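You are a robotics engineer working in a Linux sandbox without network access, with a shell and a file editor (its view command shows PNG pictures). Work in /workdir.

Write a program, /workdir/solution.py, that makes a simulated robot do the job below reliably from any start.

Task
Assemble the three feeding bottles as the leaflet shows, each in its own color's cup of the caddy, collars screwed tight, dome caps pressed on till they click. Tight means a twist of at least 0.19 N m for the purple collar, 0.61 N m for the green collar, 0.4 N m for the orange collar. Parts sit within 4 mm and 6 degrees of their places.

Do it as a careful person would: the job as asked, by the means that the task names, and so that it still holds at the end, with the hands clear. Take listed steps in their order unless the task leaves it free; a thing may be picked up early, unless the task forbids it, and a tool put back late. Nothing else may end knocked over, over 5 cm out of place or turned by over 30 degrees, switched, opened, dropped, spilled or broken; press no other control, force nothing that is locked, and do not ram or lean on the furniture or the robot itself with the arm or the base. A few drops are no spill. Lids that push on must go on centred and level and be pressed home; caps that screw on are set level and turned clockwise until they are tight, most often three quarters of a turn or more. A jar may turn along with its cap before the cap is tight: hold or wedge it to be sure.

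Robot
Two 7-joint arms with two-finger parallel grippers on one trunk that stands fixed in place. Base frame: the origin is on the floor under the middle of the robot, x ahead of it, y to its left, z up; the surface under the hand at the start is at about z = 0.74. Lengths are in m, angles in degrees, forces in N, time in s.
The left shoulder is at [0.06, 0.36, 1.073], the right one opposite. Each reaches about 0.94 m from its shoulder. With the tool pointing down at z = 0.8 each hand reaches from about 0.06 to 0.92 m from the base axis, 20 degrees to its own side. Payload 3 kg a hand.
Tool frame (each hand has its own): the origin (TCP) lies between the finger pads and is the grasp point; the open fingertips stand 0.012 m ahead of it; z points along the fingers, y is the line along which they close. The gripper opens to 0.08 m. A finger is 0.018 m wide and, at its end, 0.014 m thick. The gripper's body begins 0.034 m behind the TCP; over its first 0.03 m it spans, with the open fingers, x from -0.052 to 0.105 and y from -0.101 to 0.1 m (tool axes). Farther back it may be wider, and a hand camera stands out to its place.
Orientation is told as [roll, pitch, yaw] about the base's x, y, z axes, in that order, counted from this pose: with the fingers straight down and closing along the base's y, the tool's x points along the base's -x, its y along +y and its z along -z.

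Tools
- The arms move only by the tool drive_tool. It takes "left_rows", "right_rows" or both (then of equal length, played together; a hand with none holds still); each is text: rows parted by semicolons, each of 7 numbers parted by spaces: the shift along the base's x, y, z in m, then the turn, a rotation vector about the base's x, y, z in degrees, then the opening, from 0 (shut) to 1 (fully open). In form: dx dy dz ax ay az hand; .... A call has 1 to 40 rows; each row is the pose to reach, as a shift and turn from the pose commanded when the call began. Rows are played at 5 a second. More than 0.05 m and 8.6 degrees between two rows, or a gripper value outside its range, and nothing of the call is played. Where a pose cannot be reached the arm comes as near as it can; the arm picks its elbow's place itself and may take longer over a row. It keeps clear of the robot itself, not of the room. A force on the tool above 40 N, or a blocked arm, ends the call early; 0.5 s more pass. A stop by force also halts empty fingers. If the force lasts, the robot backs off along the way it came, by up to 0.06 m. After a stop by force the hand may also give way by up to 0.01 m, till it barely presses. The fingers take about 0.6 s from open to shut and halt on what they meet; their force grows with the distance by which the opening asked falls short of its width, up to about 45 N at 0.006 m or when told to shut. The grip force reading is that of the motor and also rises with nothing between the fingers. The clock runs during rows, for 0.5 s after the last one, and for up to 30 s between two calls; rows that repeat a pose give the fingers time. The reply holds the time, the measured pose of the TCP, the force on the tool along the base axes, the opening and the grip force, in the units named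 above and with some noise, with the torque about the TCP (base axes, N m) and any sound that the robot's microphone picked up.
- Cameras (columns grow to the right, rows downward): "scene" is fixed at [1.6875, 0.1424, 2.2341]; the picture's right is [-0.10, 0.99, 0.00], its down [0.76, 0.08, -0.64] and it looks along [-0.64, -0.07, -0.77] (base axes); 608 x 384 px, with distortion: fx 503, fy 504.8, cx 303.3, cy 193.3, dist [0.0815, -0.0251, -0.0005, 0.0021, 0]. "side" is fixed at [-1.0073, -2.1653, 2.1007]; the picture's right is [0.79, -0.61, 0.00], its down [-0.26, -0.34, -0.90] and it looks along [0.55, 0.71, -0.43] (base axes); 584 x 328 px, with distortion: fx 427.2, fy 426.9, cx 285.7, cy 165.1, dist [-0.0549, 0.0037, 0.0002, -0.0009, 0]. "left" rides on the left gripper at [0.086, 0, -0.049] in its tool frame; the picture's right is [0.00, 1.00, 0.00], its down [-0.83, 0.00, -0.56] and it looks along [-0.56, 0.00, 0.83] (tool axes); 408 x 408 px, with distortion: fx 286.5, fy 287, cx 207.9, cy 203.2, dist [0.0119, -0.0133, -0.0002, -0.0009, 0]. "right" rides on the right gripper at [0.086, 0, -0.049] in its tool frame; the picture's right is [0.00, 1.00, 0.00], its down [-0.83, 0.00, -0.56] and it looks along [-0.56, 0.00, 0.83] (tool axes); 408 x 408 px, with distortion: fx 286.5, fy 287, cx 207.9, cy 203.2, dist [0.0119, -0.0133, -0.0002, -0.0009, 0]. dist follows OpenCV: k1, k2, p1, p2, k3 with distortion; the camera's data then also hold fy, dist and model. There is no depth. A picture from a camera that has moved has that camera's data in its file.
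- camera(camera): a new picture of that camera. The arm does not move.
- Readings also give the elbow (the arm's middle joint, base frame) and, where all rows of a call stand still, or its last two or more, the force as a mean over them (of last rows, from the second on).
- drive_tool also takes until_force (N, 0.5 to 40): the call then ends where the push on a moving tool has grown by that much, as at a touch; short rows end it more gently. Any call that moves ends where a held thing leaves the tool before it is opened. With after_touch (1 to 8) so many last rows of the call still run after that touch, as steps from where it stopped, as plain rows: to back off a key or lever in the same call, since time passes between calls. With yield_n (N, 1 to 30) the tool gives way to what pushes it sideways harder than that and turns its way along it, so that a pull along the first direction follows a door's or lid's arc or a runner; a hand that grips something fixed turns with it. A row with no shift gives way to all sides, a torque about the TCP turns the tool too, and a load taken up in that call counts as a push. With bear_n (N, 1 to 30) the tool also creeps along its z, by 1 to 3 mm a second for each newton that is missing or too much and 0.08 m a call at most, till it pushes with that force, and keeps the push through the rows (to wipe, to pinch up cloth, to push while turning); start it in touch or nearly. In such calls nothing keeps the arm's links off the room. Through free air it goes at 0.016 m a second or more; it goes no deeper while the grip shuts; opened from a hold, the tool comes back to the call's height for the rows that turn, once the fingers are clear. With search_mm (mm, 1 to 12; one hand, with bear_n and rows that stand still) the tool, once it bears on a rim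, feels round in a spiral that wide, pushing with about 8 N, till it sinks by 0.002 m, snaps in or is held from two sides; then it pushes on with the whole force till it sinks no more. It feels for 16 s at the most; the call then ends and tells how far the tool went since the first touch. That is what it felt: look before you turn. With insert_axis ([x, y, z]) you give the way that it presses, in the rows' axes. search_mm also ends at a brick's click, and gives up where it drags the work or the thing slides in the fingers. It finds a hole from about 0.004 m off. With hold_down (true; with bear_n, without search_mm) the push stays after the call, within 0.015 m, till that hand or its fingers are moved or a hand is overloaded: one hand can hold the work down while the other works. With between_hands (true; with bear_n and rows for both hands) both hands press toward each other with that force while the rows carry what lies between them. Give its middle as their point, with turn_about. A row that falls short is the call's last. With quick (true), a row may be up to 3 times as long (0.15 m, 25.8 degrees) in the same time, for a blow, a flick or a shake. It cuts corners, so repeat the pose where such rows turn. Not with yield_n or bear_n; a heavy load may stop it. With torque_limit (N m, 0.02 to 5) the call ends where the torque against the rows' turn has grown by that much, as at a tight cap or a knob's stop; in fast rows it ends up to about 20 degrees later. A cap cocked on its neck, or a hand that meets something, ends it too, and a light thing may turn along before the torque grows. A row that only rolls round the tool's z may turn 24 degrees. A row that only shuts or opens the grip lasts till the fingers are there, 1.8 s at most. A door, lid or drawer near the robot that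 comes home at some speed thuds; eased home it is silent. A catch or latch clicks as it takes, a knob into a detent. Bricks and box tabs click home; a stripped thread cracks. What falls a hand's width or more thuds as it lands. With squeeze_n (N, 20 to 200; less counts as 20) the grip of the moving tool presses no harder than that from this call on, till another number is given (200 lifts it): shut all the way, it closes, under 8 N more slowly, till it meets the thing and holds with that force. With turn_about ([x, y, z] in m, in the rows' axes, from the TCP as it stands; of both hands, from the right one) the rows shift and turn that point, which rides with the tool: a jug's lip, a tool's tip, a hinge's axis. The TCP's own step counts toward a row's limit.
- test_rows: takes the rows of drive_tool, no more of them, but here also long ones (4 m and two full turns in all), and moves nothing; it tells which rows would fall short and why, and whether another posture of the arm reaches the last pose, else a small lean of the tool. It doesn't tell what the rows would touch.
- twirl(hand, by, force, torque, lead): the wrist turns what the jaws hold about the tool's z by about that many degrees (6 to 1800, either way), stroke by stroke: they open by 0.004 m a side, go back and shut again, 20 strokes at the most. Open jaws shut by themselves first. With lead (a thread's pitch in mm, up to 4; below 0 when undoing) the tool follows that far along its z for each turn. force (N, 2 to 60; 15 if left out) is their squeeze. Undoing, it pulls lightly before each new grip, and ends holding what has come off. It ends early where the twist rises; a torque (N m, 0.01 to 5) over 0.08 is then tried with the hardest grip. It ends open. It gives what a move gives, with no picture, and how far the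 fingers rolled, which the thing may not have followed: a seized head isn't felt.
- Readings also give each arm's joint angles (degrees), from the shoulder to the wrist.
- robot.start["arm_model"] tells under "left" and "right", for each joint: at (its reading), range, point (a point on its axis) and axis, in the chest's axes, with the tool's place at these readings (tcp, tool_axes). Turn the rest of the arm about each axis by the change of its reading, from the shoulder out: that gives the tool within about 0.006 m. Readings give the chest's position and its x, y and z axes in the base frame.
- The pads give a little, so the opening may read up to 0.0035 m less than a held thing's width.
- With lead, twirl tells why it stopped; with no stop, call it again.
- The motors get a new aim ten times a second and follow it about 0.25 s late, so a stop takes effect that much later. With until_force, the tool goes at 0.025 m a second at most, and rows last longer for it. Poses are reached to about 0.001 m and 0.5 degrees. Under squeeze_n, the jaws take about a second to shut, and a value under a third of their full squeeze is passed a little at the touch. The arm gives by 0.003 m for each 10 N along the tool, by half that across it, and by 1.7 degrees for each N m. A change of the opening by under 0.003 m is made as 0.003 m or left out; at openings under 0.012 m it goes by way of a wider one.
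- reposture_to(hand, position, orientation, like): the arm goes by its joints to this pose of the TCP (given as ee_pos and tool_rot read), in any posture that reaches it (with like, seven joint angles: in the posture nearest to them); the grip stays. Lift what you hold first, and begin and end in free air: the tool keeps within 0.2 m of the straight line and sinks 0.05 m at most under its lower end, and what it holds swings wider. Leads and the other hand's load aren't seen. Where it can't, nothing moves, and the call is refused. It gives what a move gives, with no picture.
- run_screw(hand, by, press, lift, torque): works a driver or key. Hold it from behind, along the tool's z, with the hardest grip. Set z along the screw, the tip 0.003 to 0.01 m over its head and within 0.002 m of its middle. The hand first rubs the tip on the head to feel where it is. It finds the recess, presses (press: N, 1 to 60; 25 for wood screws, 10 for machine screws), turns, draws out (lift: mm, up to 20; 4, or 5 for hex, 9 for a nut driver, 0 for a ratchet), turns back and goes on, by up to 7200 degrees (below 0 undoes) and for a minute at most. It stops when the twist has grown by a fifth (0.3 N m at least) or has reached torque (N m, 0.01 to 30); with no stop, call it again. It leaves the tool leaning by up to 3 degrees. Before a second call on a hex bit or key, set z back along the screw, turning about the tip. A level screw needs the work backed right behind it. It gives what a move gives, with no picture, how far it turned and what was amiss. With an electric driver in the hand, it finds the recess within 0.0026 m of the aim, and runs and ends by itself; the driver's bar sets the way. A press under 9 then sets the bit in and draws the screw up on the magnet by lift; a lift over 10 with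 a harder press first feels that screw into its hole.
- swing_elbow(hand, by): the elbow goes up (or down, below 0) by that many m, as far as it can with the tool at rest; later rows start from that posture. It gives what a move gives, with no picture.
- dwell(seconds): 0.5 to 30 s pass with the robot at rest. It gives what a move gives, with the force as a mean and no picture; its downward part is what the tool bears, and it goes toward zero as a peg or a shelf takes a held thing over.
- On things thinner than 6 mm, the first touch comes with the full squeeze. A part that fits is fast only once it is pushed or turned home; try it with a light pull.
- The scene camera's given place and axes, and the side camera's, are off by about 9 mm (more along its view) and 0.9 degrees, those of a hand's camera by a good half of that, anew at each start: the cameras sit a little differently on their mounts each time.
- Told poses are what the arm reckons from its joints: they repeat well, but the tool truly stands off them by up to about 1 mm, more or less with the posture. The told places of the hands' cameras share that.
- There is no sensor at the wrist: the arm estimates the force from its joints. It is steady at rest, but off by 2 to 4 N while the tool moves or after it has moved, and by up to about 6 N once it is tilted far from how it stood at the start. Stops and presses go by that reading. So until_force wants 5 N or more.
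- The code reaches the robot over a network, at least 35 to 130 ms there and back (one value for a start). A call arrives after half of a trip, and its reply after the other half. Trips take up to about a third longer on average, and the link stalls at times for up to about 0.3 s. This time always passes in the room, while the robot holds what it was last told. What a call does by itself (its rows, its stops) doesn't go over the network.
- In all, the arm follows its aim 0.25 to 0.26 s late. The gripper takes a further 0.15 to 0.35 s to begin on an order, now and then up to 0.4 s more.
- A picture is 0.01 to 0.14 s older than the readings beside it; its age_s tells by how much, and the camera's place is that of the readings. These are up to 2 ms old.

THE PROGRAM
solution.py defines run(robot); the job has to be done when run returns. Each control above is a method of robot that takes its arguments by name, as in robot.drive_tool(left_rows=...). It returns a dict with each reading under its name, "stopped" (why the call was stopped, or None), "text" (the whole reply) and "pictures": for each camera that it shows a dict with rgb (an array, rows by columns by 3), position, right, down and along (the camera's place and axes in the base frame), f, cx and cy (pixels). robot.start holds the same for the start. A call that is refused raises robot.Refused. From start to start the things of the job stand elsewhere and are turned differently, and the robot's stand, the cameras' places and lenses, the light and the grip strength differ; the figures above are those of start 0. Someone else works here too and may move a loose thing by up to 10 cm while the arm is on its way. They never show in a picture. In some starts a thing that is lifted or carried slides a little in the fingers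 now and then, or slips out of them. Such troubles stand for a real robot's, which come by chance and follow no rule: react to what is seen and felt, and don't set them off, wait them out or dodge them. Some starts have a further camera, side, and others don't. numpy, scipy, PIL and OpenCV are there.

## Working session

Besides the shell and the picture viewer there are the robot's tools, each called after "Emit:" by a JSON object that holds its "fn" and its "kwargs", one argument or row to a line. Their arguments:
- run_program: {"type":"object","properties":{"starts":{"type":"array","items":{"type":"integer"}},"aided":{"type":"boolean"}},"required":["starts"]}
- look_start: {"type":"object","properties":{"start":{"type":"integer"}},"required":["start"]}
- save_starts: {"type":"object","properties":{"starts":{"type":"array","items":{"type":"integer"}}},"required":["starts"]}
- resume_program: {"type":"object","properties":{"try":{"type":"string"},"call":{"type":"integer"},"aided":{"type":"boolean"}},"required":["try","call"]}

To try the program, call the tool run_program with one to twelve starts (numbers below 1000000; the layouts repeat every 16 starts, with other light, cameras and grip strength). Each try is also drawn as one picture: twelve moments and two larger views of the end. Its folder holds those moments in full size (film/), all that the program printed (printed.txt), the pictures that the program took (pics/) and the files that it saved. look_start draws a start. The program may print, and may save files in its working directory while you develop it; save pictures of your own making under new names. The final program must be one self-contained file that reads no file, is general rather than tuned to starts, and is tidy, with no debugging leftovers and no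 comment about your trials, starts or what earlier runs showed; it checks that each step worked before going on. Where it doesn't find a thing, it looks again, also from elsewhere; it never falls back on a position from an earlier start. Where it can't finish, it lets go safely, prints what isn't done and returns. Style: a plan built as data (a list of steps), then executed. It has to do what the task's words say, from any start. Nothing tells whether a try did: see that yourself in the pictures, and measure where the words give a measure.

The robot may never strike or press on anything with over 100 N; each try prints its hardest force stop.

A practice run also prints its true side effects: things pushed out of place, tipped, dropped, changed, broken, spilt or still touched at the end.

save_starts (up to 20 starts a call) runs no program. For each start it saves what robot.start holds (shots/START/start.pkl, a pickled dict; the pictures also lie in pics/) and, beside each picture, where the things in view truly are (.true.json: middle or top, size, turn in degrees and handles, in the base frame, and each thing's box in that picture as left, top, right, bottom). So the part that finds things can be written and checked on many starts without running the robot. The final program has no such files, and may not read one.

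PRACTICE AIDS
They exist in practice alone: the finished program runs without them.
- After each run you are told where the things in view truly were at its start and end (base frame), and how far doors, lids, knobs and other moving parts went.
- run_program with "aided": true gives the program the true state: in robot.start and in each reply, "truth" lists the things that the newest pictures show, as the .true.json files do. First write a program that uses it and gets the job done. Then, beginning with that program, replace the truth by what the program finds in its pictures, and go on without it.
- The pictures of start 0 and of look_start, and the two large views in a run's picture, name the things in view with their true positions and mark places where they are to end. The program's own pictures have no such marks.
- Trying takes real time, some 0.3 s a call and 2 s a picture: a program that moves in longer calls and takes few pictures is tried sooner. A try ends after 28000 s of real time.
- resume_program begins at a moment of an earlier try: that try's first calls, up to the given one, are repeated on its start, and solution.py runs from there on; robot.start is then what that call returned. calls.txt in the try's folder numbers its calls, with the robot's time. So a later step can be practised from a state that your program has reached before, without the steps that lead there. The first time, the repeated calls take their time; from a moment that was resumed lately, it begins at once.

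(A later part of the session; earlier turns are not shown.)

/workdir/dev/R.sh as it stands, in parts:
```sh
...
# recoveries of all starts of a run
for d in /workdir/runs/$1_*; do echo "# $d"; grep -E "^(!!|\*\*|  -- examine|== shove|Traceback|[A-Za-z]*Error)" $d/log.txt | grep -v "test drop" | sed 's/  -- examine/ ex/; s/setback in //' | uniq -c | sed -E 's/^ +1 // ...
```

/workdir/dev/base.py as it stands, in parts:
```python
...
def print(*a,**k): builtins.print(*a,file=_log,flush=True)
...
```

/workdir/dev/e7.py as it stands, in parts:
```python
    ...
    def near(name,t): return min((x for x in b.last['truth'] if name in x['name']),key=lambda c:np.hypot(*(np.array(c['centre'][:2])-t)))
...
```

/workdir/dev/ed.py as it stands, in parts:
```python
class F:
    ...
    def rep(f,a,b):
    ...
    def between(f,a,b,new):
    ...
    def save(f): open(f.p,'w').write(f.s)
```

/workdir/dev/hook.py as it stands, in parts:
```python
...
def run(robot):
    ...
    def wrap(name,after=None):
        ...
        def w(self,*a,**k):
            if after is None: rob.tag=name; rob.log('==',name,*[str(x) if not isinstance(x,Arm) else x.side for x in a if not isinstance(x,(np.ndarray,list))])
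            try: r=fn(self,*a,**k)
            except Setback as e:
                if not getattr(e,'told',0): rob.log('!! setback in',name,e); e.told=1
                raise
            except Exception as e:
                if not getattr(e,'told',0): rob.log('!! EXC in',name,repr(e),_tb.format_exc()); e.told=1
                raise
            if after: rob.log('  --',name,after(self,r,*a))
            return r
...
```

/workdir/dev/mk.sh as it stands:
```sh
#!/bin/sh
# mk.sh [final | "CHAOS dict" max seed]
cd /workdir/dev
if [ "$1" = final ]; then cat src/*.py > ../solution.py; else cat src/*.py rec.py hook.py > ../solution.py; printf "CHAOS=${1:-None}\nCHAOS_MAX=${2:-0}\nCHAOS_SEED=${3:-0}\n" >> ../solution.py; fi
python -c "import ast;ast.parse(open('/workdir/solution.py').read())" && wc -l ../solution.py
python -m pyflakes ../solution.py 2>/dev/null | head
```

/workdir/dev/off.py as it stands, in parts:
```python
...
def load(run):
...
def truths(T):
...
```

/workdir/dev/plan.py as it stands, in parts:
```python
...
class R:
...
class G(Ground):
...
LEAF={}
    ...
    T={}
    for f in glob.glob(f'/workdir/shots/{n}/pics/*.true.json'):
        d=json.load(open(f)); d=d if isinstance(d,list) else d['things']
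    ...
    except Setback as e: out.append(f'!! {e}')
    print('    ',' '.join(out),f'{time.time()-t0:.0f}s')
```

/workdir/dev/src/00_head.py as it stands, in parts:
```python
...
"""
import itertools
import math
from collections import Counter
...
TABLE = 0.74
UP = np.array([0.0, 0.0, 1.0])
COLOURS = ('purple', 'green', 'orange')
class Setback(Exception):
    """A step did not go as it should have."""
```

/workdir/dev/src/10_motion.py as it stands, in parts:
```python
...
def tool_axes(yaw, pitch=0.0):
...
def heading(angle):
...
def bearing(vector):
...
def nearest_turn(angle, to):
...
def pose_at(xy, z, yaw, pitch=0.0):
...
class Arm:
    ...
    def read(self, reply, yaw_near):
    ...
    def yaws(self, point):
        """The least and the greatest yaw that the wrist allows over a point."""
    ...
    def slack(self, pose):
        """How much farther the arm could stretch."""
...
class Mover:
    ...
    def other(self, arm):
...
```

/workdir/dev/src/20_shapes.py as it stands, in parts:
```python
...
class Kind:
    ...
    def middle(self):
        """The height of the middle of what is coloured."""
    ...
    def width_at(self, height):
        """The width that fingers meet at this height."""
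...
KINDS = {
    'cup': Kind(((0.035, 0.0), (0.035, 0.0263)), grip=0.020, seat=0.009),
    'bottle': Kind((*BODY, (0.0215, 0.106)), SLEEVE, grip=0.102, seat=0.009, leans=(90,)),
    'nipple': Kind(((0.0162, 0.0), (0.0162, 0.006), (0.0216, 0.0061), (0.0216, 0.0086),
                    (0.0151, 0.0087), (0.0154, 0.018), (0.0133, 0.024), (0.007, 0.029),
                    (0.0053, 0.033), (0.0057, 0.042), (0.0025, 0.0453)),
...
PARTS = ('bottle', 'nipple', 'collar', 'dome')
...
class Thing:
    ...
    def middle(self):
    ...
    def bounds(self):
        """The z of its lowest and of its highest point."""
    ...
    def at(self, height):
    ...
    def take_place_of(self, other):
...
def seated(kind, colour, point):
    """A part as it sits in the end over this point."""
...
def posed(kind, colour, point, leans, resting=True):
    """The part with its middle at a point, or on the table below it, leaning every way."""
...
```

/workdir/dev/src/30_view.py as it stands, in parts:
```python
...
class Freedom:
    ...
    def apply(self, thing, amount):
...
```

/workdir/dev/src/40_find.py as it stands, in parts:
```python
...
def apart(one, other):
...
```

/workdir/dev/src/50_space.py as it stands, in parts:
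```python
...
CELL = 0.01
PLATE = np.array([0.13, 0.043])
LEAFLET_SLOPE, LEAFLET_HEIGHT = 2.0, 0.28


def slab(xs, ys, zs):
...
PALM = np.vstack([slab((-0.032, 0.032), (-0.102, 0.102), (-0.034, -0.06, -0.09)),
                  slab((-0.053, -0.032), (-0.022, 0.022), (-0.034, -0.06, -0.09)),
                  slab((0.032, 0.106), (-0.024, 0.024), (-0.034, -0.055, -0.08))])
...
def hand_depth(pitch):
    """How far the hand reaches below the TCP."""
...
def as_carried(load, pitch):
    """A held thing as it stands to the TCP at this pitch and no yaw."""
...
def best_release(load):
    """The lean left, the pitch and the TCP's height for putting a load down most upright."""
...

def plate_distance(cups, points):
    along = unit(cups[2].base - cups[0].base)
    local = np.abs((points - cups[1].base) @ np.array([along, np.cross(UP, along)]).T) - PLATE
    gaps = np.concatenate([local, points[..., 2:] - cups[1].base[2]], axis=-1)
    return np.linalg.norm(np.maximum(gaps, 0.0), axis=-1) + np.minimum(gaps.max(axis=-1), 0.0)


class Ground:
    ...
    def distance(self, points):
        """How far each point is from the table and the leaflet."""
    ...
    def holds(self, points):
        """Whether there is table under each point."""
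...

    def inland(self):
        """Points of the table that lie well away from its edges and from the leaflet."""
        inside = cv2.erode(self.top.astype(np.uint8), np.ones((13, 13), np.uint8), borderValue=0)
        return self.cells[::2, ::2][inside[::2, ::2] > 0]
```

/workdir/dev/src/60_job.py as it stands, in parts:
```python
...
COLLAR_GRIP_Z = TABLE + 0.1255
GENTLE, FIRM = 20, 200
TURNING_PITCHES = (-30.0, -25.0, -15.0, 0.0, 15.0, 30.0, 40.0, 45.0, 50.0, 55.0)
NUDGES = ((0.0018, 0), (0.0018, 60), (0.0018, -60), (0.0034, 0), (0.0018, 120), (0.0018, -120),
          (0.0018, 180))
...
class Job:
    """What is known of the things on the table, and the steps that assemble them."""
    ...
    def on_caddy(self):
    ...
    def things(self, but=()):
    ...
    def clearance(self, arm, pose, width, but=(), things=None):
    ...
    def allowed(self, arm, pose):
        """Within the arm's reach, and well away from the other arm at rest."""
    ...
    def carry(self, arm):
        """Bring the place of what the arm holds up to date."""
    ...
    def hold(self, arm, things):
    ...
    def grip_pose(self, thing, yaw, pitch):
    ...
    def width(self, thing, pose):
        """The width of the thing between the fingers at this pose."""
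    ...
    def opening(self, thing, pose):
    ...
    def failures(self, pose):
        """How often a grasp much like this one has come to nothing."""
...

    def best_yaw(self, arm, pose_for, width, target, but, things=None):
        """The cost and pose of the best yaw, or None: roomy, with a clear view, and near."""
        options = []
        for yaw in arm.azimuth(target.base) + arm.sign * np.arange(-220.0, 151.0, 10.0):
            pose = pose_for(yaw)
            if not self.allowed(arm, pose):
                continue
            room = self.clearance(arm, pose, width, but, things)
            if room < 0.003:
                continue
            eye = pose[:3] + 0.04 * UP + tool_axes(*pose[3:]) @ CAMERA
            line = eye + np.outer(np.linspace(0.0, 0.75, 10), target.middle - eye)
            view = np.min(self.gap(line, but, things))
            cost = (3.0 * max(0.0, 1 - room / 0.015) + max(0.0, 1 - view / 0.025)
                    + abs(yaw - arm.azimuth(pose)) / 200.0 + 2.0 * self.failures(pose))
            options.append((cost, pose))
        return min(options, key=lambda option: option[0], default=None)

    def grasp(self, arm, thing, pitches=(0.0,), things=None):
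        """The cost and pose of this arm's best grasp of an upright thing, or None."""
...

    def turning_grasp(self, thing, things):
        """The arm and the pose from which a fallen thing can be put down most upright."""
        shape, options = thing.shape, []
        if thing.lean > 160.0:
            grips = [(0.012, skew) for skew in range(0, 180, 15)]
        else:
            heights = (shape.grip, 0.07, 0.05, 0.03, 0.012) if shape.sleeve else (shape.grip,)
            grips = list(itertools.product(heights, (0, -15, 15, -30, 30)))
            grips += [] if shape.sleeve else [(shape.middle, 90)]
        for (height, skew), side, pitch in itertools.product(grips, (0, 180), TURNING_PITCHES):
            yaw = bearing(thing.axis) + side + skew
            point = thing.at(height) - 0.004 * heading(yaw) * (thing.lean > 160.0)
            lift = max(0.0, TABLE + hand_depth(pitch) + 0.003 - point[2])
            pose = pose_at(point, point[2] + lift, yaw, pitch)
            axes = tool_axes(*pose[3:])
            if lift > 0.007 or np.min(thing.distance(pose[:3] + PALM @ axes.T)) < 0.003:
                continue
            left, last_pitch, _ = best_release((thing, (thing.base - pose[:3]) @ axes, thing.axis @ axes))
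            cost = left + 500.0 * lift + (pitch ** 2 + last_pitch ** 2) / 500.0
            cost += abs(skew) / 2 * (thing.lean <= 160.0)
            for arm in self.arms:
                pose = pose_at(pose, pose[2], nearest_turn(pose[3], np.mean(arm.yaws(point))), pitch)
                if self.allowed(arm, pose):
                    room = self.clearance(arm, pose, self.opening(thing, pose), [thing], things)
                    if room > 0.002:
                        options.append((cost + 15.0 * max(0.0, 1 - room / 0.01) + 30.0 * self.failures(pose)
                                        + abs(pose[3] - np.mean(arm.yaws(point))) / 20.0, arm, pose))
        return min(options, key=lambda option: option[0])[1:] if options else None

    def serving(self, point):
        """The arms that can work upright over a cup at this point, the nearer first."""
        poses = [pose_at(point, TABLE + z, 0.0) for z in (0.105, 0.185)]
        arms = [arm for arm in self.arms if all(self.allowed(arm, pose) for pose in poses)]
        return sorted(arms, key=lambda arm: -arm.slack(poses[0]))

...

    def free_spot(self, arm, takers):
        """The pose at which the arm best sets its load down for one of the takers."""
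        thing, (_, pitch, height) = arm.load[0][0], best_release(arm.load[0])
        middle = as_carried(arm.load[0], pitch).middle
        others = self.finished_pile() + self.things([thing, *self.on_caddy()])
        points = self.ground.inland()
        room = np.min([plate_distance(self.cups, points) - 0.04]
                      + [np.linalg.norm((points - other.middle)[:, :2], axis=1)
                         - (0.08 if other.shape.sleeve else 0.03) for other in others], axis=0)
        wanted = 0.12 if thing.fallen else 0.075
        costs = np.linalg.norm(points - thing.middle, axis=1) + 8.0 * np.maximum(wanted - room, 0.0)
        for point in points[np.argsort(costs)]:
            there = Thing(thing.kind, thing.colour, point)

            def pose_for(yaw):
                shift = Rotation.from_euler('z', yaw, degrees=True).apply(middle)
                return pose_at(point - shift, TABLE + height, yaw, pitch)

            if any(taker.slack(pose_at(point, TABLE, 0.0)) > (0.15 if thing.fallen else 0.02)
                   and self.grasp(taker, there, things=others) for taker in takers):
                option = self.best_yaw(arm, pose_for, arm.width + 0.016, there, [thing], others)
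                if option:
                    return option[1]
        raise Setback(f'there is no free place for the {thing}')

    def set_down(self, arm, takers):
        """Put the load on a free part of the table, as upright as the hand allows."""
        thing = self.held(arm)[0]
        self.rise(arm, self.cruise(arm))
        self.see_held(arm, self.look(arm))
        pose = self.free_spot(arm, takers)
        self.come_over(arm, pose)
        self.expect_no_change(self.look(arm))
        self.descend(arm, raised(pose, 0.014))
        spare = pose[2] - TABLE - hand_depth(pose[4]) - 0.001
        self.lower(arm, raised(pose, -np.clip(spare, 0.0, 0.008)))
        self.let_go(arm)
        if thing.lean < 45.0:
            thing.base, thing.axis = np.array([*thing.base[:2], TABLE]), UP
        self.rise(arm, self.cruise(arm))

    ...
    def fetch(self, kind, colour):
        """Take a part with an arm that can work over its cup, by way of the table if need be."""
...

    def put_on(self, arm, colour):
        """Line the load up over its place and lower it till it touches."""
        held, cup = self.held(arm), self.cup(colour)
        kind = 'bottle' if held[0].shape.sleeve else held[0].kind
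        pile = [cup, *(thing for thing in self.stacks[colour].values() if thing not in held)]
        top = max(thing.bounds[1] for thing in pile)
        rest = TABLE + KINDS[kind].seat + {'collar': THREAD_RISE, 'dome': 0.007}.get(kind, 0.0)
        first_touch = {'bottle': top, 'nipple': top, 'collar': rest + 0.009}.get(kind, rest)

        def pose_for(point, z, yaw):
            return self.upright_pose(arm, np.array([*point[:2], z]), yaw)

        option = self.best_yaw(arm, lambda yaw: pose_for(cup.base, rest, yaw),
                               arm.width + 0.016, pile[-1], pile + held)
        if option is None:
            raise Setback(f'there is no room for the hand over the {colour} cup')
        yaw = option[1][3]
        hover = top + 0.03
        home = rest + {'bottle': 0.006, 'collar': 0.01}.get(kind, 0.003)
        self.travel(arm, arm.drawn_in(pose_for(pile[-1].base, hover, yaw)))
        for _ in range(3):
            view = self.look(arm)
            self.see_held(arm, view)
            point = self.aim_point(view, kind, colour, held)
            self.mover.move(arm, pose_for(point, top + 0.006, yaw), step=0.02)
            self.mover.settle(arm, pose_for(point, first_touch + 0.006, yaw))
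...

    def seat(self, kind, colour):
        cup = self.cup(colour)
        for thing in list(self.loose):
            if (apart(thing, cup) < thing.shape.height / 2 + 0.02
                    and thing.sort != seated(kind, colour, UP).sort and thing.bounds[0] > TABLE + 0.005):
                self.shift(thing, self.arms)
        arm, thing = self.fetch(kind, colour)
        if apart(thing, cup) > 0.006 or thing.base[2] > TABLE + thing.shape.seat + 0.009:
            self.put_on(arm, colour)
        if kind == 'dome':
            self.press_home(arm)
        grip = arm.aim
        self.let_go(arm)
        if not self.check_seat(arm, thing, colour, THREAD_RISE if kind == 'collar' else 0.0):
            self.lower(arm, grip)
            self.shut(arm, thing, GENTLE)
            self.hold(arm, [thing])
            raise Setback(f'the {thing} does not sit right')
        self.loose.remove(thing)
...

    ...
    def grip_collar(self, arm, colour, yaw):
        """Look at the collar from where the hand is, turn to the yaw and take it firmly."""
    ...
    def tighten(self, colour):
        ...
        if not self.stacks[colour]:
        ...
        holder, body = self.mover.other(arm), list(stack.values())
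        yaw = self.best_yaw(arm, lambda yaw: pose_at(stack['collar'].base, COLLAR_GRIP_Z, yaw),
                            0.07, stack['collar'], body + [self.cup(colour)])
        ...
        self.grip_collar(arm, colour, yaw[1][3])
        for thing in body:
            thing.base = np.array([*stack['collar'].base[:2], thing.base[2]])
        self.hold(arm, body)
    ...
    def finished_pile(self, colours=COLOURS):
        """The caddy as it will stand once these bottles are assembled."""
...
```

```bash
cd /workdir/dev; for s in 5 7 11; do echo "# $s"; grep -E "^(!!|\*\*|  -- examine|== shove)" ../runs/038_start$s/log.txt | grep -v "test drop" | sed 's/  -- examine/ ex/; s/setback in //' | sed -E 's/ +/ /g' | cut -c1-150 | awk '{k=substr($0,1,14); if(k==p){c++; if(c<2)print} else {c=0; print}; p=k}' | head -${N:-22}; done
```

```text
# 5
** dropped orange bottle 1 of 4
 ex True orange [0.575 0.114 0.769] orange bottle [0.6146 0.1294 0.768 ] lean=90.0 s=0.94 err=[-0.4 -0.9 0. ] tilt=90
 ex True orange [0.38 0.119 0.78 ] orange bottle [0.3797 0.1185 0.74 ] lean=0.0 s=0.56 err=[-0.3 -0.5 0. ] tilt=0
!! take something on the table has been moved
 ex True orange [0.429 0.109 0.757] orange bottle [0.4335 0.1009 0.74 ] lean=0.0 s=0.59 err=[-0.5 -1.1 0. ] tilt=0
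** dropped orange bottle 10 of 13
 ex True orange [ 0.74 -0.193 0.757] orange bottle [ 0.7233 -0.2558 0.768 ] lean=41.3 s=0.72 err=[0.5 0.6 0.9] tilt=41
 ex True orange [ 0.46 -0.379 0.766] orange bottle [ 0.5001 -0.3747 0.768 ] lean=90.0 s=0.91 err=[0.1 0.3 0. ] tilt=90
!! seat the bottle cannot be taken upright
 ex True orange [ 0.44 -0.401 0.767] orange bottle [ 0.4809 -0.403 0.768 ] lean=90.0 s=0.92 err=[0.2 0.6 0. ] tilt=91
 ex True orange [ 0.44 -0.4 0.767] orange bottle [ 0.4798 -0.4025 0.768 ] lean=90.0 s=0.92 err=[-0. 0.9 0. ] tilt=91
!! seat the bottle cannot be taken upright
 ex True orange [ 0.44 -0.401 0.767] orange bottle [ 0.4819 -0.4051 0.768 ] lean=90.0 s=0.92 err=[0.3 0.8 0. ] tilt=90
 ex True orange [ 0.44 -0.4 0.767] orange bottle [ 0.4785 -0.4059 0.768 ] lean=90.0 s=0.91 err=[-0.2 0.4 0. ] tilt=91
!! seat the bottle cannot be taken upright
 ex True orange [ 0.441 -0.4 0.767] orange bottle [ 0.4807 -0.4101 0.768 ] lean=90.0 s=0.91 err=[0.2 1. 0. ] tilt=90
 ex True orange [ 0.44 -0.4 0.767] orange bottle [ 0.4814 -0.402 0.768 ] lean=90.0 s=0.93 err=[-0.2 0.5 0. ] tilt=90
!! seat the bottle cannot be taken upright
 ex True orange [ 0.441 -0.4 0.768] orange bottle [ 0.4794 -0.4035 0.768 ] lean=90.0 s=0.92 err=[0.6 1.1 0. ] tilt=90
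 ex True orange [ 0.439 -0.4 0.767] orange bottle [ 0.4793 -0.4056 0.768 ] lean=90.0 s=0.93 err=[-0.3 0.4 0. ] tilt=90
!! seat the bottle cannot be taken upright
** dropped nipple 2 of 5
# 7
** dropped green bottle 6 of 9
 ex True green [ 0.635 -0.145 0.762] green bottle [ 0.6393 -0.1321 0.74 ] lean=0.0 s=0.75 err=[ 2.3 -0.1 0. ] tilt=0
** dropped orange bottle 6 of 9
 ex True orange [ 0.588 -0.02 0.768] orange bottle [ 0.5504 -0.0116 0.768 ] lean=90.0 s=0.94 err=[2.2 0.3 0. ] tilt=90
 ex True orange [0.461 0.02 0.768] orange bottle [0.4338 0.0508 0.768 ] lean=90.0 s=0.95 err=[0.1 0.4 0. ] tilt=90
!! set_down stopped in row 1 (right hand): the held thing left the tool; the commanded pose is now the measured one
 ex True orange [0.369 0.09 0.764] orange bottle [0.3962 0.0619 0.768 ] lean=90.0 s=0.92 err=[-0.9 0.5 0. ] tilt=90
!! set_down stopped in row 5 (right hand): the held thing left the tool; the commanded pose is now the measured one
 ex False orange [0.373 0.092 0.77 ] 
 ex False orange [0.373 0.092 0.77 ] 
!! seat no bottle is in sight
 ex False orange [0.373 0.092 0.77 ] 
 ex False orange [0.373 0.092 0.77 ] 
!! seat no bottle is in sight
 ex False orange [0.373 0.092 0.77 ] 
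 ex False orange [0.373 0.092 0.77 ] 
!! seat no bottle is in sight
 ex False orange [0.373 0.092 0.77 ] 
 ex False orange [0.373 0.092 0.77 ] 
!! seat no bottle is in sight
 ex False orange [0.373 0.092 0.77 ] 
 ex False orange [0.373 0.092 0.77 ] 
# 11
** dropped nipple 5 of 8
 ex True orange [ 0.633 -0.118 0.858] nipple [ 0.6412 -0.1245 0.8594] lean=49.9 s=0.81 err=[0.2 1.1 0. ] tilt=48
!! put_on there is no room for the hand over the green cup
 ex True orange [ 0.421 -0.475 0.758] nipple [ 0.4195 -0.4801 0.74 ] lean=0.0 s=0.93 err=[-0.5 0.9 0.6] tilt=0
!! put_on there is no room for the hand over the green cup
 ex True orange [ 0.422 -0.474 0.758] nipple [ 0.4201 -0.4803 0.74 ] lean=0.0 s=0.91 err=[0.1 0.7 0.6] tilt=0
!! put_on there is no room for the hand over the green cup
 ex True orange [ 0.421 -0.475 0.758] nipple [ 0.42 -0.4804 0.74 ] lean=0.0 s=0.92 err=[0. 1.6 0.6] tilt=0
!! put_on there is no room for the hand over the green cup
 ex True orange [ 0.42 -0.477 0.757] nipple [ 0.4198 -0.4805 0.74 ] lean=0.0 s=0.91 err=[-0.2 1.5 0.6] tilt=0
!! put_on there is no room for the hand over the green cup
 ex True orange [ 0.423 -0.474 0.759] nipple [ 0.4204 -0.4803 0.74 ] lean=0.0 s=0.92 err=[-0.6 0.7 0.6] tilt=0
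!! put_on there is no room for the hand over the green cup
 ex True orange [ 0.421 -0.475 0.759] nipple [ 0.4202 -0.4801 0.74 ] lean=0.0 s=0.92 err=[0.2 0.9 0.6] tilt=0
!! put_on there is no room for the hand over the green cup
 ex True orange [ 0.421 -0.475 0.758] nipple [ 0.4198 -0.4806 0.74 ] lean=0.0 s=0.91 err=[-0.2 1.4 0.6] tilt=0
** dropped nipple 8 of 11
 ex True orange [ 0.65 -0.19 0.88] nipple [ 0.6379 -0.2138 0.861 ] lean=57.9 s=0.79 err=[0.3 1.4 1. ] tilt=58
 ex True orange [ 0.42 -0.12 0.763] nipple [ 0.4209 -0.1202 0.74 ] lean=0.0 s=0.89 err=[-0.1 0.8 0.6] tilt=0
!! put_on there is no room for the hand over the orange cup
 ex True orange [ 0.421 -0.122 0.757] nipple [ 0.42 -0.1208 0.74 ] lean=0.0 s=0.88 err=[0. 1.2 0.6] tilt=0
!! put_on there is no room for the hand over the orange cup
```

```bash
cd /workdir/dev; f=../runs/038_start5/log.txt; n=$(grep -n 'lean=41.3' $f | head -1 | cut -d: -f1); sed -n "$((n)),$((n+125))p" $f | grep -E "see_held|squeeze_n|until_force': 6|==|examine" | sed -E 's/ F=\[[^]]*\] Tz=[-0-9.]*//; s/ q=\[[^]]*\]//' | cut -c1-190; echo; f=../runs/038_start7/log.txt;  n=$(grep -n 'dropped orange' $f | head -1 | cut -d: -f1); sed -n "$((n)),$((n+190))p" $f | grep -E "see_held|squeeze_n|until_force': 6|==|examine|left the tool" -B0 | sed -E 's/ F=\[[^]]*\] Tz=[-0-9.]*//; s/ q=\[[^]]*\]//' | cut -c1-190
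```

```text
  -- examine True orange [ 0.74  -0.193  0.757] orange bottle [ 0.7233 -0.2558  0.768 ] lean=41.3 s=0.72 err=[0.5 0.6 0.9] tilt=41
== seat bottle orange
== shift orange bottle
== take right orange bottle
#235 [432] R 22r p=[0.7012, -0.2303, 0.8057] r=[0.1, 45.1, -64.1] w=0.0719 {'until_force': 6.0}
#236 [434] R 4r p=[0.7006, -0.2303, 0.8057] r=[0.4, 45.2, -63.8] w=0.0574 {'squeeze_n': 20}
== set_down right
  -- see_held orange bottle [ 0.7147 -0.261   0.8952] lean=40.4 s=0.61 err=[-0.3  0.9  0.6] tilt=41 in tool [-50.5   0.1   3.4] [57.1  0. ]
#242 [449] R 6r p=[0.4493, -0.3789, 0.7658] r=[0.2, -5.2, -2.8] w=0.0554 {'until_force': 6.0}
  -- examine True orange [ 0.46  -0.379  0.766] orange bottle [ 0.5001 -0.3747  0.768 ] lean=90.0 s=0.91 err=[0.1 0.3 0. ] tilt=90
== shift orange bottle
== take right orange bottle
#264 [487] R 15r p=[0.3995, -0.3768, 0.7678] r=[0.0, -0.1, 1.1] w=0.0667 {'until_force': 6.0}
#265 [490] R 4r p=[0.3994, -0.3767, 0.7678] r=[0.0, -0.1, 1.1] w=0.0432 {'squeeze_n': 20}
== set_down right
  -- see_held orange bottle [ 0.5011 -0.375   0.9051] lean=89.9 s=0.73 err=[1.1 1.  0.2] tilt=90 in tool [-101.6    0.3   -0. ] [57.3  0. ]
#271 [501] R 6r p=[0.3793, -0.3943, 0.7674] r=[0.0, 0.0, -5.7] w=0.0432 {'until_force': 6.0}
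  -- examine True orange [ 0.441 -0.4    0.767] orange bottle [ 0.4806 -0.401   0.768 ] lean=90.0 s=0.92 err=[-0.  1.  0.] tilt=90
== shift orange bottle
== take right orange bottle
#289 [533] R 15r p=[0.4689, -0.3994, 0.7686] r=[0.2, 0.0, -6.8] w=0.0719 {'until_force': 6.0}
#290 [535] R 4r p=[0.469, -0.3994, 0.7687] r=[0.2, 0.0, -6.7] w=0.0554 {'squeeze_n': 20}
== set_down right
  -- see_held orange bottle [ 0.4816 -0.4007  0.9032] lean=90.0 s=0.57 err=[ 1.   0.4 -0.8] tilt=91 in tool [-12.   -0.6   1.7] [57.3  0. ]
#296 [548] R 6r p=[0.4675, -0.4026, 0.7685] r=[0.2, 0.0, -6.2] w=0.0554 {'until_force': 6.0}
  -- examine True orange [ 0.44  -0.4    0.767] orange bottle [ 0.4786 -0.4017  0.768 ] lean=90.0 s=0.91 err=[-0.4  0.7  0. ] tilt=91
== shift orange bottle
== take right orange bottle
#318 [585] R 15r p=[0.3764, -0.3985, 0.7684] r=[0.1, -0.3, -1.6] w=0.0653 {'until_force': 6.0}
#319 [588] R 4r p=[0.3764, -0.3986, 0.768] r=[0.1, -0.2, -1.6] w=0.0432 {'squeeze_n': 20}
== set_down right

== recover
--
  -- examine True orange [ 0.588 -0.02   0.768] orange bottle [ 0.5504 -0.0116  0.768 ] lean=90.0 s=0.94 err=[2.2 0.3 0. ] tilt=90
--
== seat bottle orange
== shift orange bottle
== take left orange bottle
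--
#169 [286] L 15r p=[0.6151, -0.0322, 0.7677] r=[-0.1, 0.1, -16.4] w=0.0721 {'until_force': 6.0}
#170 [289] L 4r p=[0.6152, -0.0321, 0.7676] r=[-0.1, 0.1, -16.4] w=0.0548 {'squeeze_n': 20}
== set_down left
--
  -- see_held orange bottle [ 0.5473 -0.0116  0.9052] lean=90.1 s=0.69 err=[0.2 0.5 0.1] tilt=90 in tool [70.3  0.6 -0.1] [-57.3  -0. ]
--
#176 [301] L 6r p=[0.4832, -0.0, 0.7676] r=[-0.1, 0.2, -40.4] w=0.0545 {'until_force': 6.0}
--
  -- examine True orange [0.461 0.02  0.768] orange bottle [0.4338 0.0508 0.768 ] lean=90.0 s=0.95 err=[0.1 0.4 0. ] tilt=90
== shift orange bottle
== take right orange bottle
--
#199 [343] R 15r p=[0.5141, -0.0159, 0.7684] r=[-0.1, -25.2, 139.5] w=0.0662 {'until_force': 6.0}
#200 [346] R 4r p=[0.5141, -0.016, 0.7684] r=[-0.1, -25.2, 139.4] w=0.0435 {'squeeze_n': 20}
== set_down right
--
  -- see_held orange bottle [0.4357 0.0496 0.945 ] lean=89.9 s=0.44 err=[ 1.9 -0.9  1.1] tilt=90 in tool [-92.2   0.2  43.8] [51.8 -0. ]
--
    >> heard: thud | stopped in row 1 (right hand): the held thing left the tool; the commanded pose is now the measured one
!! setback in set_down stopped in row 1 (right hand): the held thing left the tool; the commanded pose is now the measured one
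== recover
--
  -- examine True orange [0.369 0.09  0.764] orange bottle [0.3962 0.0619 0.768 ] lean=90.0 s=0.92 err=[-0.9  0.5  0. ] tilt=90
--
== seat bottle orange
== shift orange bottle
== take right orange bottle
--
#242 [420] R 15r p=[0.3339, 0.1388, 0.767] r=[0.0, 45.2, 130.1] w=0.0659 {'until_force': 6.0}
#243 [424] R 4r p=[0.3338, 0.1388, 0.767] r=[0.0, 45.1, 130.1] w=0.0432 {'squeeze_n': 20}
== set_down right
--
    >> heard: thud | stopped in row 5 (right hand): the held thing left the tool; the commanded pose is now the measured one
!! setback in set_down stopped in row 5 (right hand): the held thing left the tool; the commanded pose is now the measured one
== recover
```

```bash
cd /workdir/dev; python - <<'E'
from ed import F
f=F('src/00_head.py')
f.rep('import itertools\n','import functools\nimport itertools\n')
f.save()
f=F('src/50_space.py')
f.rep('''LEAFLET_SLOPE, LEAFLET_HEIGHT = 2.0, 0.28
''','''LEAFLET_SLOPE, LEAFLET_HEIGHT = 2.0, 0.28
TURNING_PITCHES = (-30.0, -25.0, -15.0, 0.0, 15.0, 30.0, 40.0, 45.0, 50.0, 55.0)
''')
f.rep('''def plate_distance(''','''@functools.lru_cache(maxsize=None)
def turning_grips(kind, lean, z):
    """Costs and poses for taking a part that leans toward x from its base over the origin.

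    The cheapest come first: those after which it can be put down most nearly upright.
    """
    thing, options = Thing(kind, None, z * UP, tool_axes(0.0, lean) @ -UP), []
    shape, inverted = thing.shape, lean > 160.0
    if inverted:
        grips = [(0.012, skew) for skew in range(0, 180, 15)]
    else:
        heights = (shape.grip, 0.07, 0.05, 0.03, 0.012) if shape.sleeve else (shape.grip,)
        grips = list(itertools.product(heights, (0, -15, 15, -30, 30)))
        grips += [] if shape.sleeve else [(shape.middle, 90)]
    for (height, skew), side, pitch in itertools.product(grips, (0, 180), TURNING_PITCHES):
        point = thing.at(height) - 0.004 * heading(side + skew) * inverted
        lift = max(0.0, TABLE + hand_depth(pitch) + 0.003 - point[2])
        pose = pose_at(point, point[2] + lift, side + skew, pitch)
        axes = tool_axes(*pose[3:])
        if lift <= 0.007 and np.min(thing.distance(pose[:3] + PALM @ axes.T)) >= 0.003:
            left, last, _ = best_release((thing, (thing.base - pose[:3]) @ axes, thing.axis @ axes))
            cost = left + 500.0 * lift + (pitch ** 2 + last ** 2) / 500.0
            options.append((cost + abs(skew) / 2 * (not inverted), pose))
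    return sorted(options, key=lambda option: option[0])


def plate_distance(''')
f.between('    def inland(self):','\0' if 0 else 'inside[::2, ::2] > 0]','''    def inland(self):
        """Points of the table away from its edges and the leaflet, and how far from them."""
        depth = CELL * cv2.distanceTransform(np.pad(self.top, 1).astype(np.uint8), cv2.DIST_L2, 3)
        depth = depth[1:-1:2, 1:-1:2]
        return self.cells[::2, ::2][depth > 0.065], depth[depth > 0.065]
@@''')
f.rep('@@inside[::2, ::2] > 0]\n','')
f.save()
f=F('src/60_job.py')
f.rep('TURNING_PITCHES = (-30.0, -25.0, -15.0, 0.0, 15.0, 30.0, 40.0, 45.0, 50.0, 55.0)\n','')
f.between('    def best_yaw(self','        options = []','''    def good_yaws(self, arm, pose_for, width, target, but, things=None):
        """Costs and poses for the yaws that will do, first the roomy, clear-sighted and near."""
''')
f.rep('''            options.append((cost, pose))
        return min(options, key=lambda option: option[0], default=None)

    def grasp(''','''            options.append((cost, pose))
        return sorted(options, key=lambda option: option[0])

    def grasp(''')
f.between('''        options = []
        for pitch in pitches:
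            option = self.best_yaw''','''        return min(options, key=lambda option: option[0], default=None)

    def any_grasp''','''        width = thing.shape.width_at(thing.shape.grip) + 0.016
        options = [(cost + abs(pitch) / 12.0, pose) for pitch in pitches
                   for cost, pose in self.good_yaws(arm, lambda yaw: self.grip_pose(thing, yaw, pitch),
                                                    width, thing, [thing], things)]
''')
f.between('    def turning_grasp(self','    def serving(','''    def turning_grasp(self, thing, things, excess=math.inf):
        """The arm and the pose from which a fallen thing can be put down most upright, or None.

        Its cost may exceed that of the best grip on an empty table by the excess at most.
        """
        grips = turning_grips(thing.kind, round(thing.lean), round(thing.base[2], 3))
        way, best, bound = bearing(thing.axis), None, grips[0][0] + excess if grips else 0.0
        for (cost, grip), arm in itertools.product(grips, self.arms):
            if cost > bound:
                break
            point = thing.base + grip[0] * heading(way) + grip[1] * heading(way + 90.0)
            easy = np.mean(arm.yaws(point))
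            pose = pose_at(point, grip[2], nearest_turn(way + grip[3], easy), grip[4])
            if self.allowed(arm, pose):
                room = self.clearance(arm, pose, self.opening(thing, pose), [thing], things)
                cost += (15.0 * max(0.0, 1 - room / 0.01) + 30.0 * self.failures(pose)
                         + abs(pose[3] - easy) / 20.0)
                if room > 0.002 and cost < bound:
                    best, bound = (arm, pose), cost
        return best

''')
f.between('    def free_spot(self','    def set_down(','''    def free_spot(self, arm, takers):
        """The pose at which the arm best sets its load down, to be taken up well again."""
        thing, (left, pitch, height) = arm.load[0][0], best_release(arm.load[0])
        carried = as_carried(arm.load[0], pitch)
        others = self.finished_pile() + self.things([thing, *self.on_caddy()])
        points, depth = self.ground.inland()
        room = np.min([plate_distance(self.cups, points) - 0.04]
                      + [np.linalg.norm((points - other.middle)[:, :2], axis=1)
                         - (0.08 if other.shape.sleeve else 0.03) for other in others], axis=0)
        costs = (np.linalg.norm(points - thing.middle, axis=1) + 1.5 * np.maximum(0.18 - depth, 0.0)
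                 + 8.0 * np.maximum((0.12 if thing.fallen else 0.075) - room, 0.0))
        for point in points[np.argsort(costs)]:
            upright = Thing(*thing.sort, point)

            def pose_for(yaw):
                shift = Rotation.from_euler('z', yaw, degrees=True).apply(carried.middle)
                return pose_at(point - shift, TABLE + height, yaw, pitch)

            if left > 45.0 or any(taker.slack(pose_at(point, TABLE, 0.0)) > 0.02 + 0.13 * thing.fallen
                                  and self.grasp(taker, upright, things=others) for taker in takers):
                for _, pose in self.good_yaws(arm, pose_for, arm.width + 0.016, upright, [], others):
                    axis = heading(pose[3] + bearing(carried.axis))
                    lying = Thing(*thing.sort, point + thing.shape.radius * UP - thing.shape.middle * axis, axis)
                    if left <= 45.0 or self.turning_grasp(lying, others, 15.0):
                        return pose
        raise Setback(f'there is no free place for the {thing}')

''')
f.rep('''        option = self.best_yaw(arm, lambda yaw: pose_for(cup.base, rest, yaw),
                               arm.width + 0.016, pile[-1], pile + held)
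        if option is None:
            raise Setback(f'there is no room for the hand over the {colour} cup')
        yaw = option[1][3]
''','''        yaw = self.yaw_over(arm, lambda yaw: pose_for(cup.base, rest, yaw), arm.width + 0.016, pile, held)
''')
f.rep('''    def put_on(self''','''    def yaw_over(self, arm, pose_for, width, pile, held=()):
        """The best yaw for working on top of a cup and what is piled in it."""
        options = self.good_yaws(arm, pose_for, width, pile[-1], [*pile, *held])
        if not options:
            raise Setback(f'there is no room for the hand over the {pile[0]}')
        return options[0][1][3]

    def put_on(self''')
f.between('''        yaw = self.best_yaw(arm, lambda yaw: pose_at(stack['collar']''','''        for thing in body:
            thing.base = np.array''','''        yaw = self.yaw_over(arm, lambda yaw: pose_at(stack['collar'].base, COLLAR_GRIP_Z, yaw),
                            0.07, [self.cup(colour), *body])
        self.grip_collar(arm, colour, yaw)
''')
f.between('''    def seat(self, kind, colour):''','''        arm, thing = self.fetch(kind, colour)''','''    def clear_caddy(self, kind, colour):
        """Move away what has fallen onto the caddy, unless it is the part due, in its place."""
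        due = seated(kind, colour, self.cup(colour).base)
        column = self.cup(colour).base + np.outer(np.linspace(0.03, 0.16, 14), UP)
        for thing in list(self.loose):
            in_place = thing.sort == due.sort and not thing.fallen and apart(thing, due) < 0.01
            in_way = thing.bounds[0] > TABLE + 0.007 or np.min(thing.distance(column)) < 0.035
            if in_way and not in_place:
                self.shift(thing, self.arms)

    def seat(self, kind, colour):
        cup = self.cup(colour)
        self.clear_caddy(kind, colour)
''')
f.save()
E
grep -n "best_yaw" src/*.py; tail -8 src/50_space.py; cat > t6.py <<'E'
# planning of turning: random lying things in the real layouts
import sys; sys.argv=['x','[]']
exec(open('plan.py').read())
rng=np.random.default_rng(1); import collections; C=collections.Counter()
def job(n):
    T={}
    for f in glob.glob(f'/workdir/shots/{n}/pics/*.true.json'):
        d=json.load(open(f)); d=d if isinstance(d,list) else d['things']
        for t in d: T[(t['name'],tuple(t.get('centre',t.get('middle'))))]=dict(t,centre=t.get('centre',t.get('middle')),tilt=0)
    T=list(T.values()); j=Job(R(n)); th=truths(T); j.cups=[t for t in th if t.kind=='cup']; j.loose=[t for t in th if t.kind!='cup']
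    j.ground=G(([t for t in T if t['name']=='leaflet']+[LEAF.get(n,dict(centre=[1.0,0,0.87],yaw=-90))])[0]); return j
for k in range(int(os.environ.get('N',60)) if (os:=__import__('os')) else 0):
    n=int(rng.choice([0,1,3,4,5,6,7,8,9,10,11,12,13,14,15])); j=job(n); kind=os.environ.get('KIND','bottle')
    ci=int(rng.integers(3)); col=COLOURS[ci]
    for kk in PARTS:
        for c in COLOURS:
            if (PARTS.index(kk),COLOURS.index(c))<(PARTS.index(kind),ci):
                t=[t for t in j.loose if t.sort==seated(kk,c,UP).sort][0]; j.loose.remove(t); j.stacks[c][kk]=seated(kk,c,j.cup(c).base)
    t=[t for t in j.loose if t.sort==seated(kind,col,UP).sort][0]
    for _ in range(999):
        p=t.base+rng.random()*(j.cup(col).base-t.base)+np.r_[rng.normal(0,0.07,2),0]; p[2]=TABLE
        o=list(posed(kind,t.colour,p,(int(rng.choice(KINDS[kind].leans)),))); o=o[rng.integers(len(o))]
        sp=o.base+np.outer(np.linspace(0.1,0.9,6)*o.shape.height,o.axis)
        if j.ground.holds(sp).all() and np.min([x.distance(sp) for x in j.things([t])]+[plate_distance(j.cups,sp*[1,1,0]+[0,0,TABLE]),j.ground.distance(sp+0.03*UP)])>o.shape.radius: break
    t.take_place_of(o); out=[]; t0=time.time(); start=(t.middle[:2].round(2),round(t.lean),round(bearing(t.axis)))
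    def take(arm,thing,pose,sq=0):
        out.append(f'{arm.side[0].upper()}:{thing.kind}@{pose[4]:.0f}'); arm.pos=pose[:3]; arm.axes=tool_axes(*pose[3:]); arm.pose=pose; arm.width=j.width(thing,pose); j.hold(arm,[thing])
    def set_down(arm,takers):
        thing=arm.load[0][0]; pose=j.free_spot(arm,takers); arm.pos=pose[:3]; arm.axes=tool_axes(*pose[3:]); j.carry(arm); arm.load=[]; thing.pinch=None
        l=thing.lean; L=0 if l<(8 if thing.shape.sleeve else 45) else min(thing.shape.leans,key=lambda x:abs(x-l)); m=thing.middle
        thing.axis=tool_axes(bearing(thing.axis),L)@-UP; thing.base=m-thing.shape.middle*thing.axis; thing.base[2]+=TABLE-thing.bounds[0]
        out.append(f'->{m[:2]}/{l:.0f}')
    j.take=take; j.set_down=set_down; j.find_again=lambda t:out.append('.'); j.come_over=j.descend=j.rise=j.expect_no_change=j.look=lambda *a:None
    j.mover=types.SimpleNamespace(push=lambda *a,**k:out.append('SHOVE'),move=lambda *a,**k:0,other=j.mover.other)
    try: j.fetch(kind,col); key=sum(o=='.' for o in out)
    except Setback as e: out.append(f'!! {e}'); key='fail'
    C[key]+=1
    if key=='fail' or key>2 or time.time()-t0>25: print(n,col,start,' '.join(out),f'{time.time()-t0:.0f}s',flush=True)
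print(C)
E
(N=50 KIND=bottle python t6.py | tail -n +2 | cut -c1-260) & (N=30 KIND=nipple python t6.py | tail -n +2| cut -c1-260); wait
```

```text
        return self.holds(around).all() and np.min(self.distance(ray)) > 0.02

    def inland(self):
        """Points of the table away from its edges and the leaflet, and how far from them."""
        depth = CELL * cv2.distanceTransform(np.pad(self.top, 1).astype(np.uint8), cv2.DIST_L2, 3)
        depth = depth[1:-1:2, 1:-1:2]
        return self.cells[::2, ::2][depth > 0.065], depth[depth > 0.065]

Counter({0: 17, 1: 10, 2: 3})
10 orange (array([0.85, 0.09]), 90, 55) !! the orange bottle cannot be reached 2s
Counter({1: 33, 2: 16, 'fail': 1})
```

```bash
cd /workdir/dev; (N=40 KIND=collar python t6.py | tail -n +2 | cut -c1-260) > /tmp/o1 & (N=40 KIND=dome python t6.py | tail -n +2| cut -c1-260) > /tmp/o2; wait; cat /tmp/o1 /tmp/o2; python plan.py "range(16)" | grep -c '!!'
```

```text
7 orange (array([ 0.81, -0.2 ]), 180, 0) !! the orange collar cannot be reached 3s
Counter({2: 20, 1: 19, 'fail': 1})
Counter({1: 23, 2: 17})
0
```

```bash
cd /workdir/dev; ./mk.sh "dict(bottle=0.15,nipple=0.2,collar=0.45,dome=0.45,assembly=0.25)" 3 102
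```

```text
2137 ../solution.py
```

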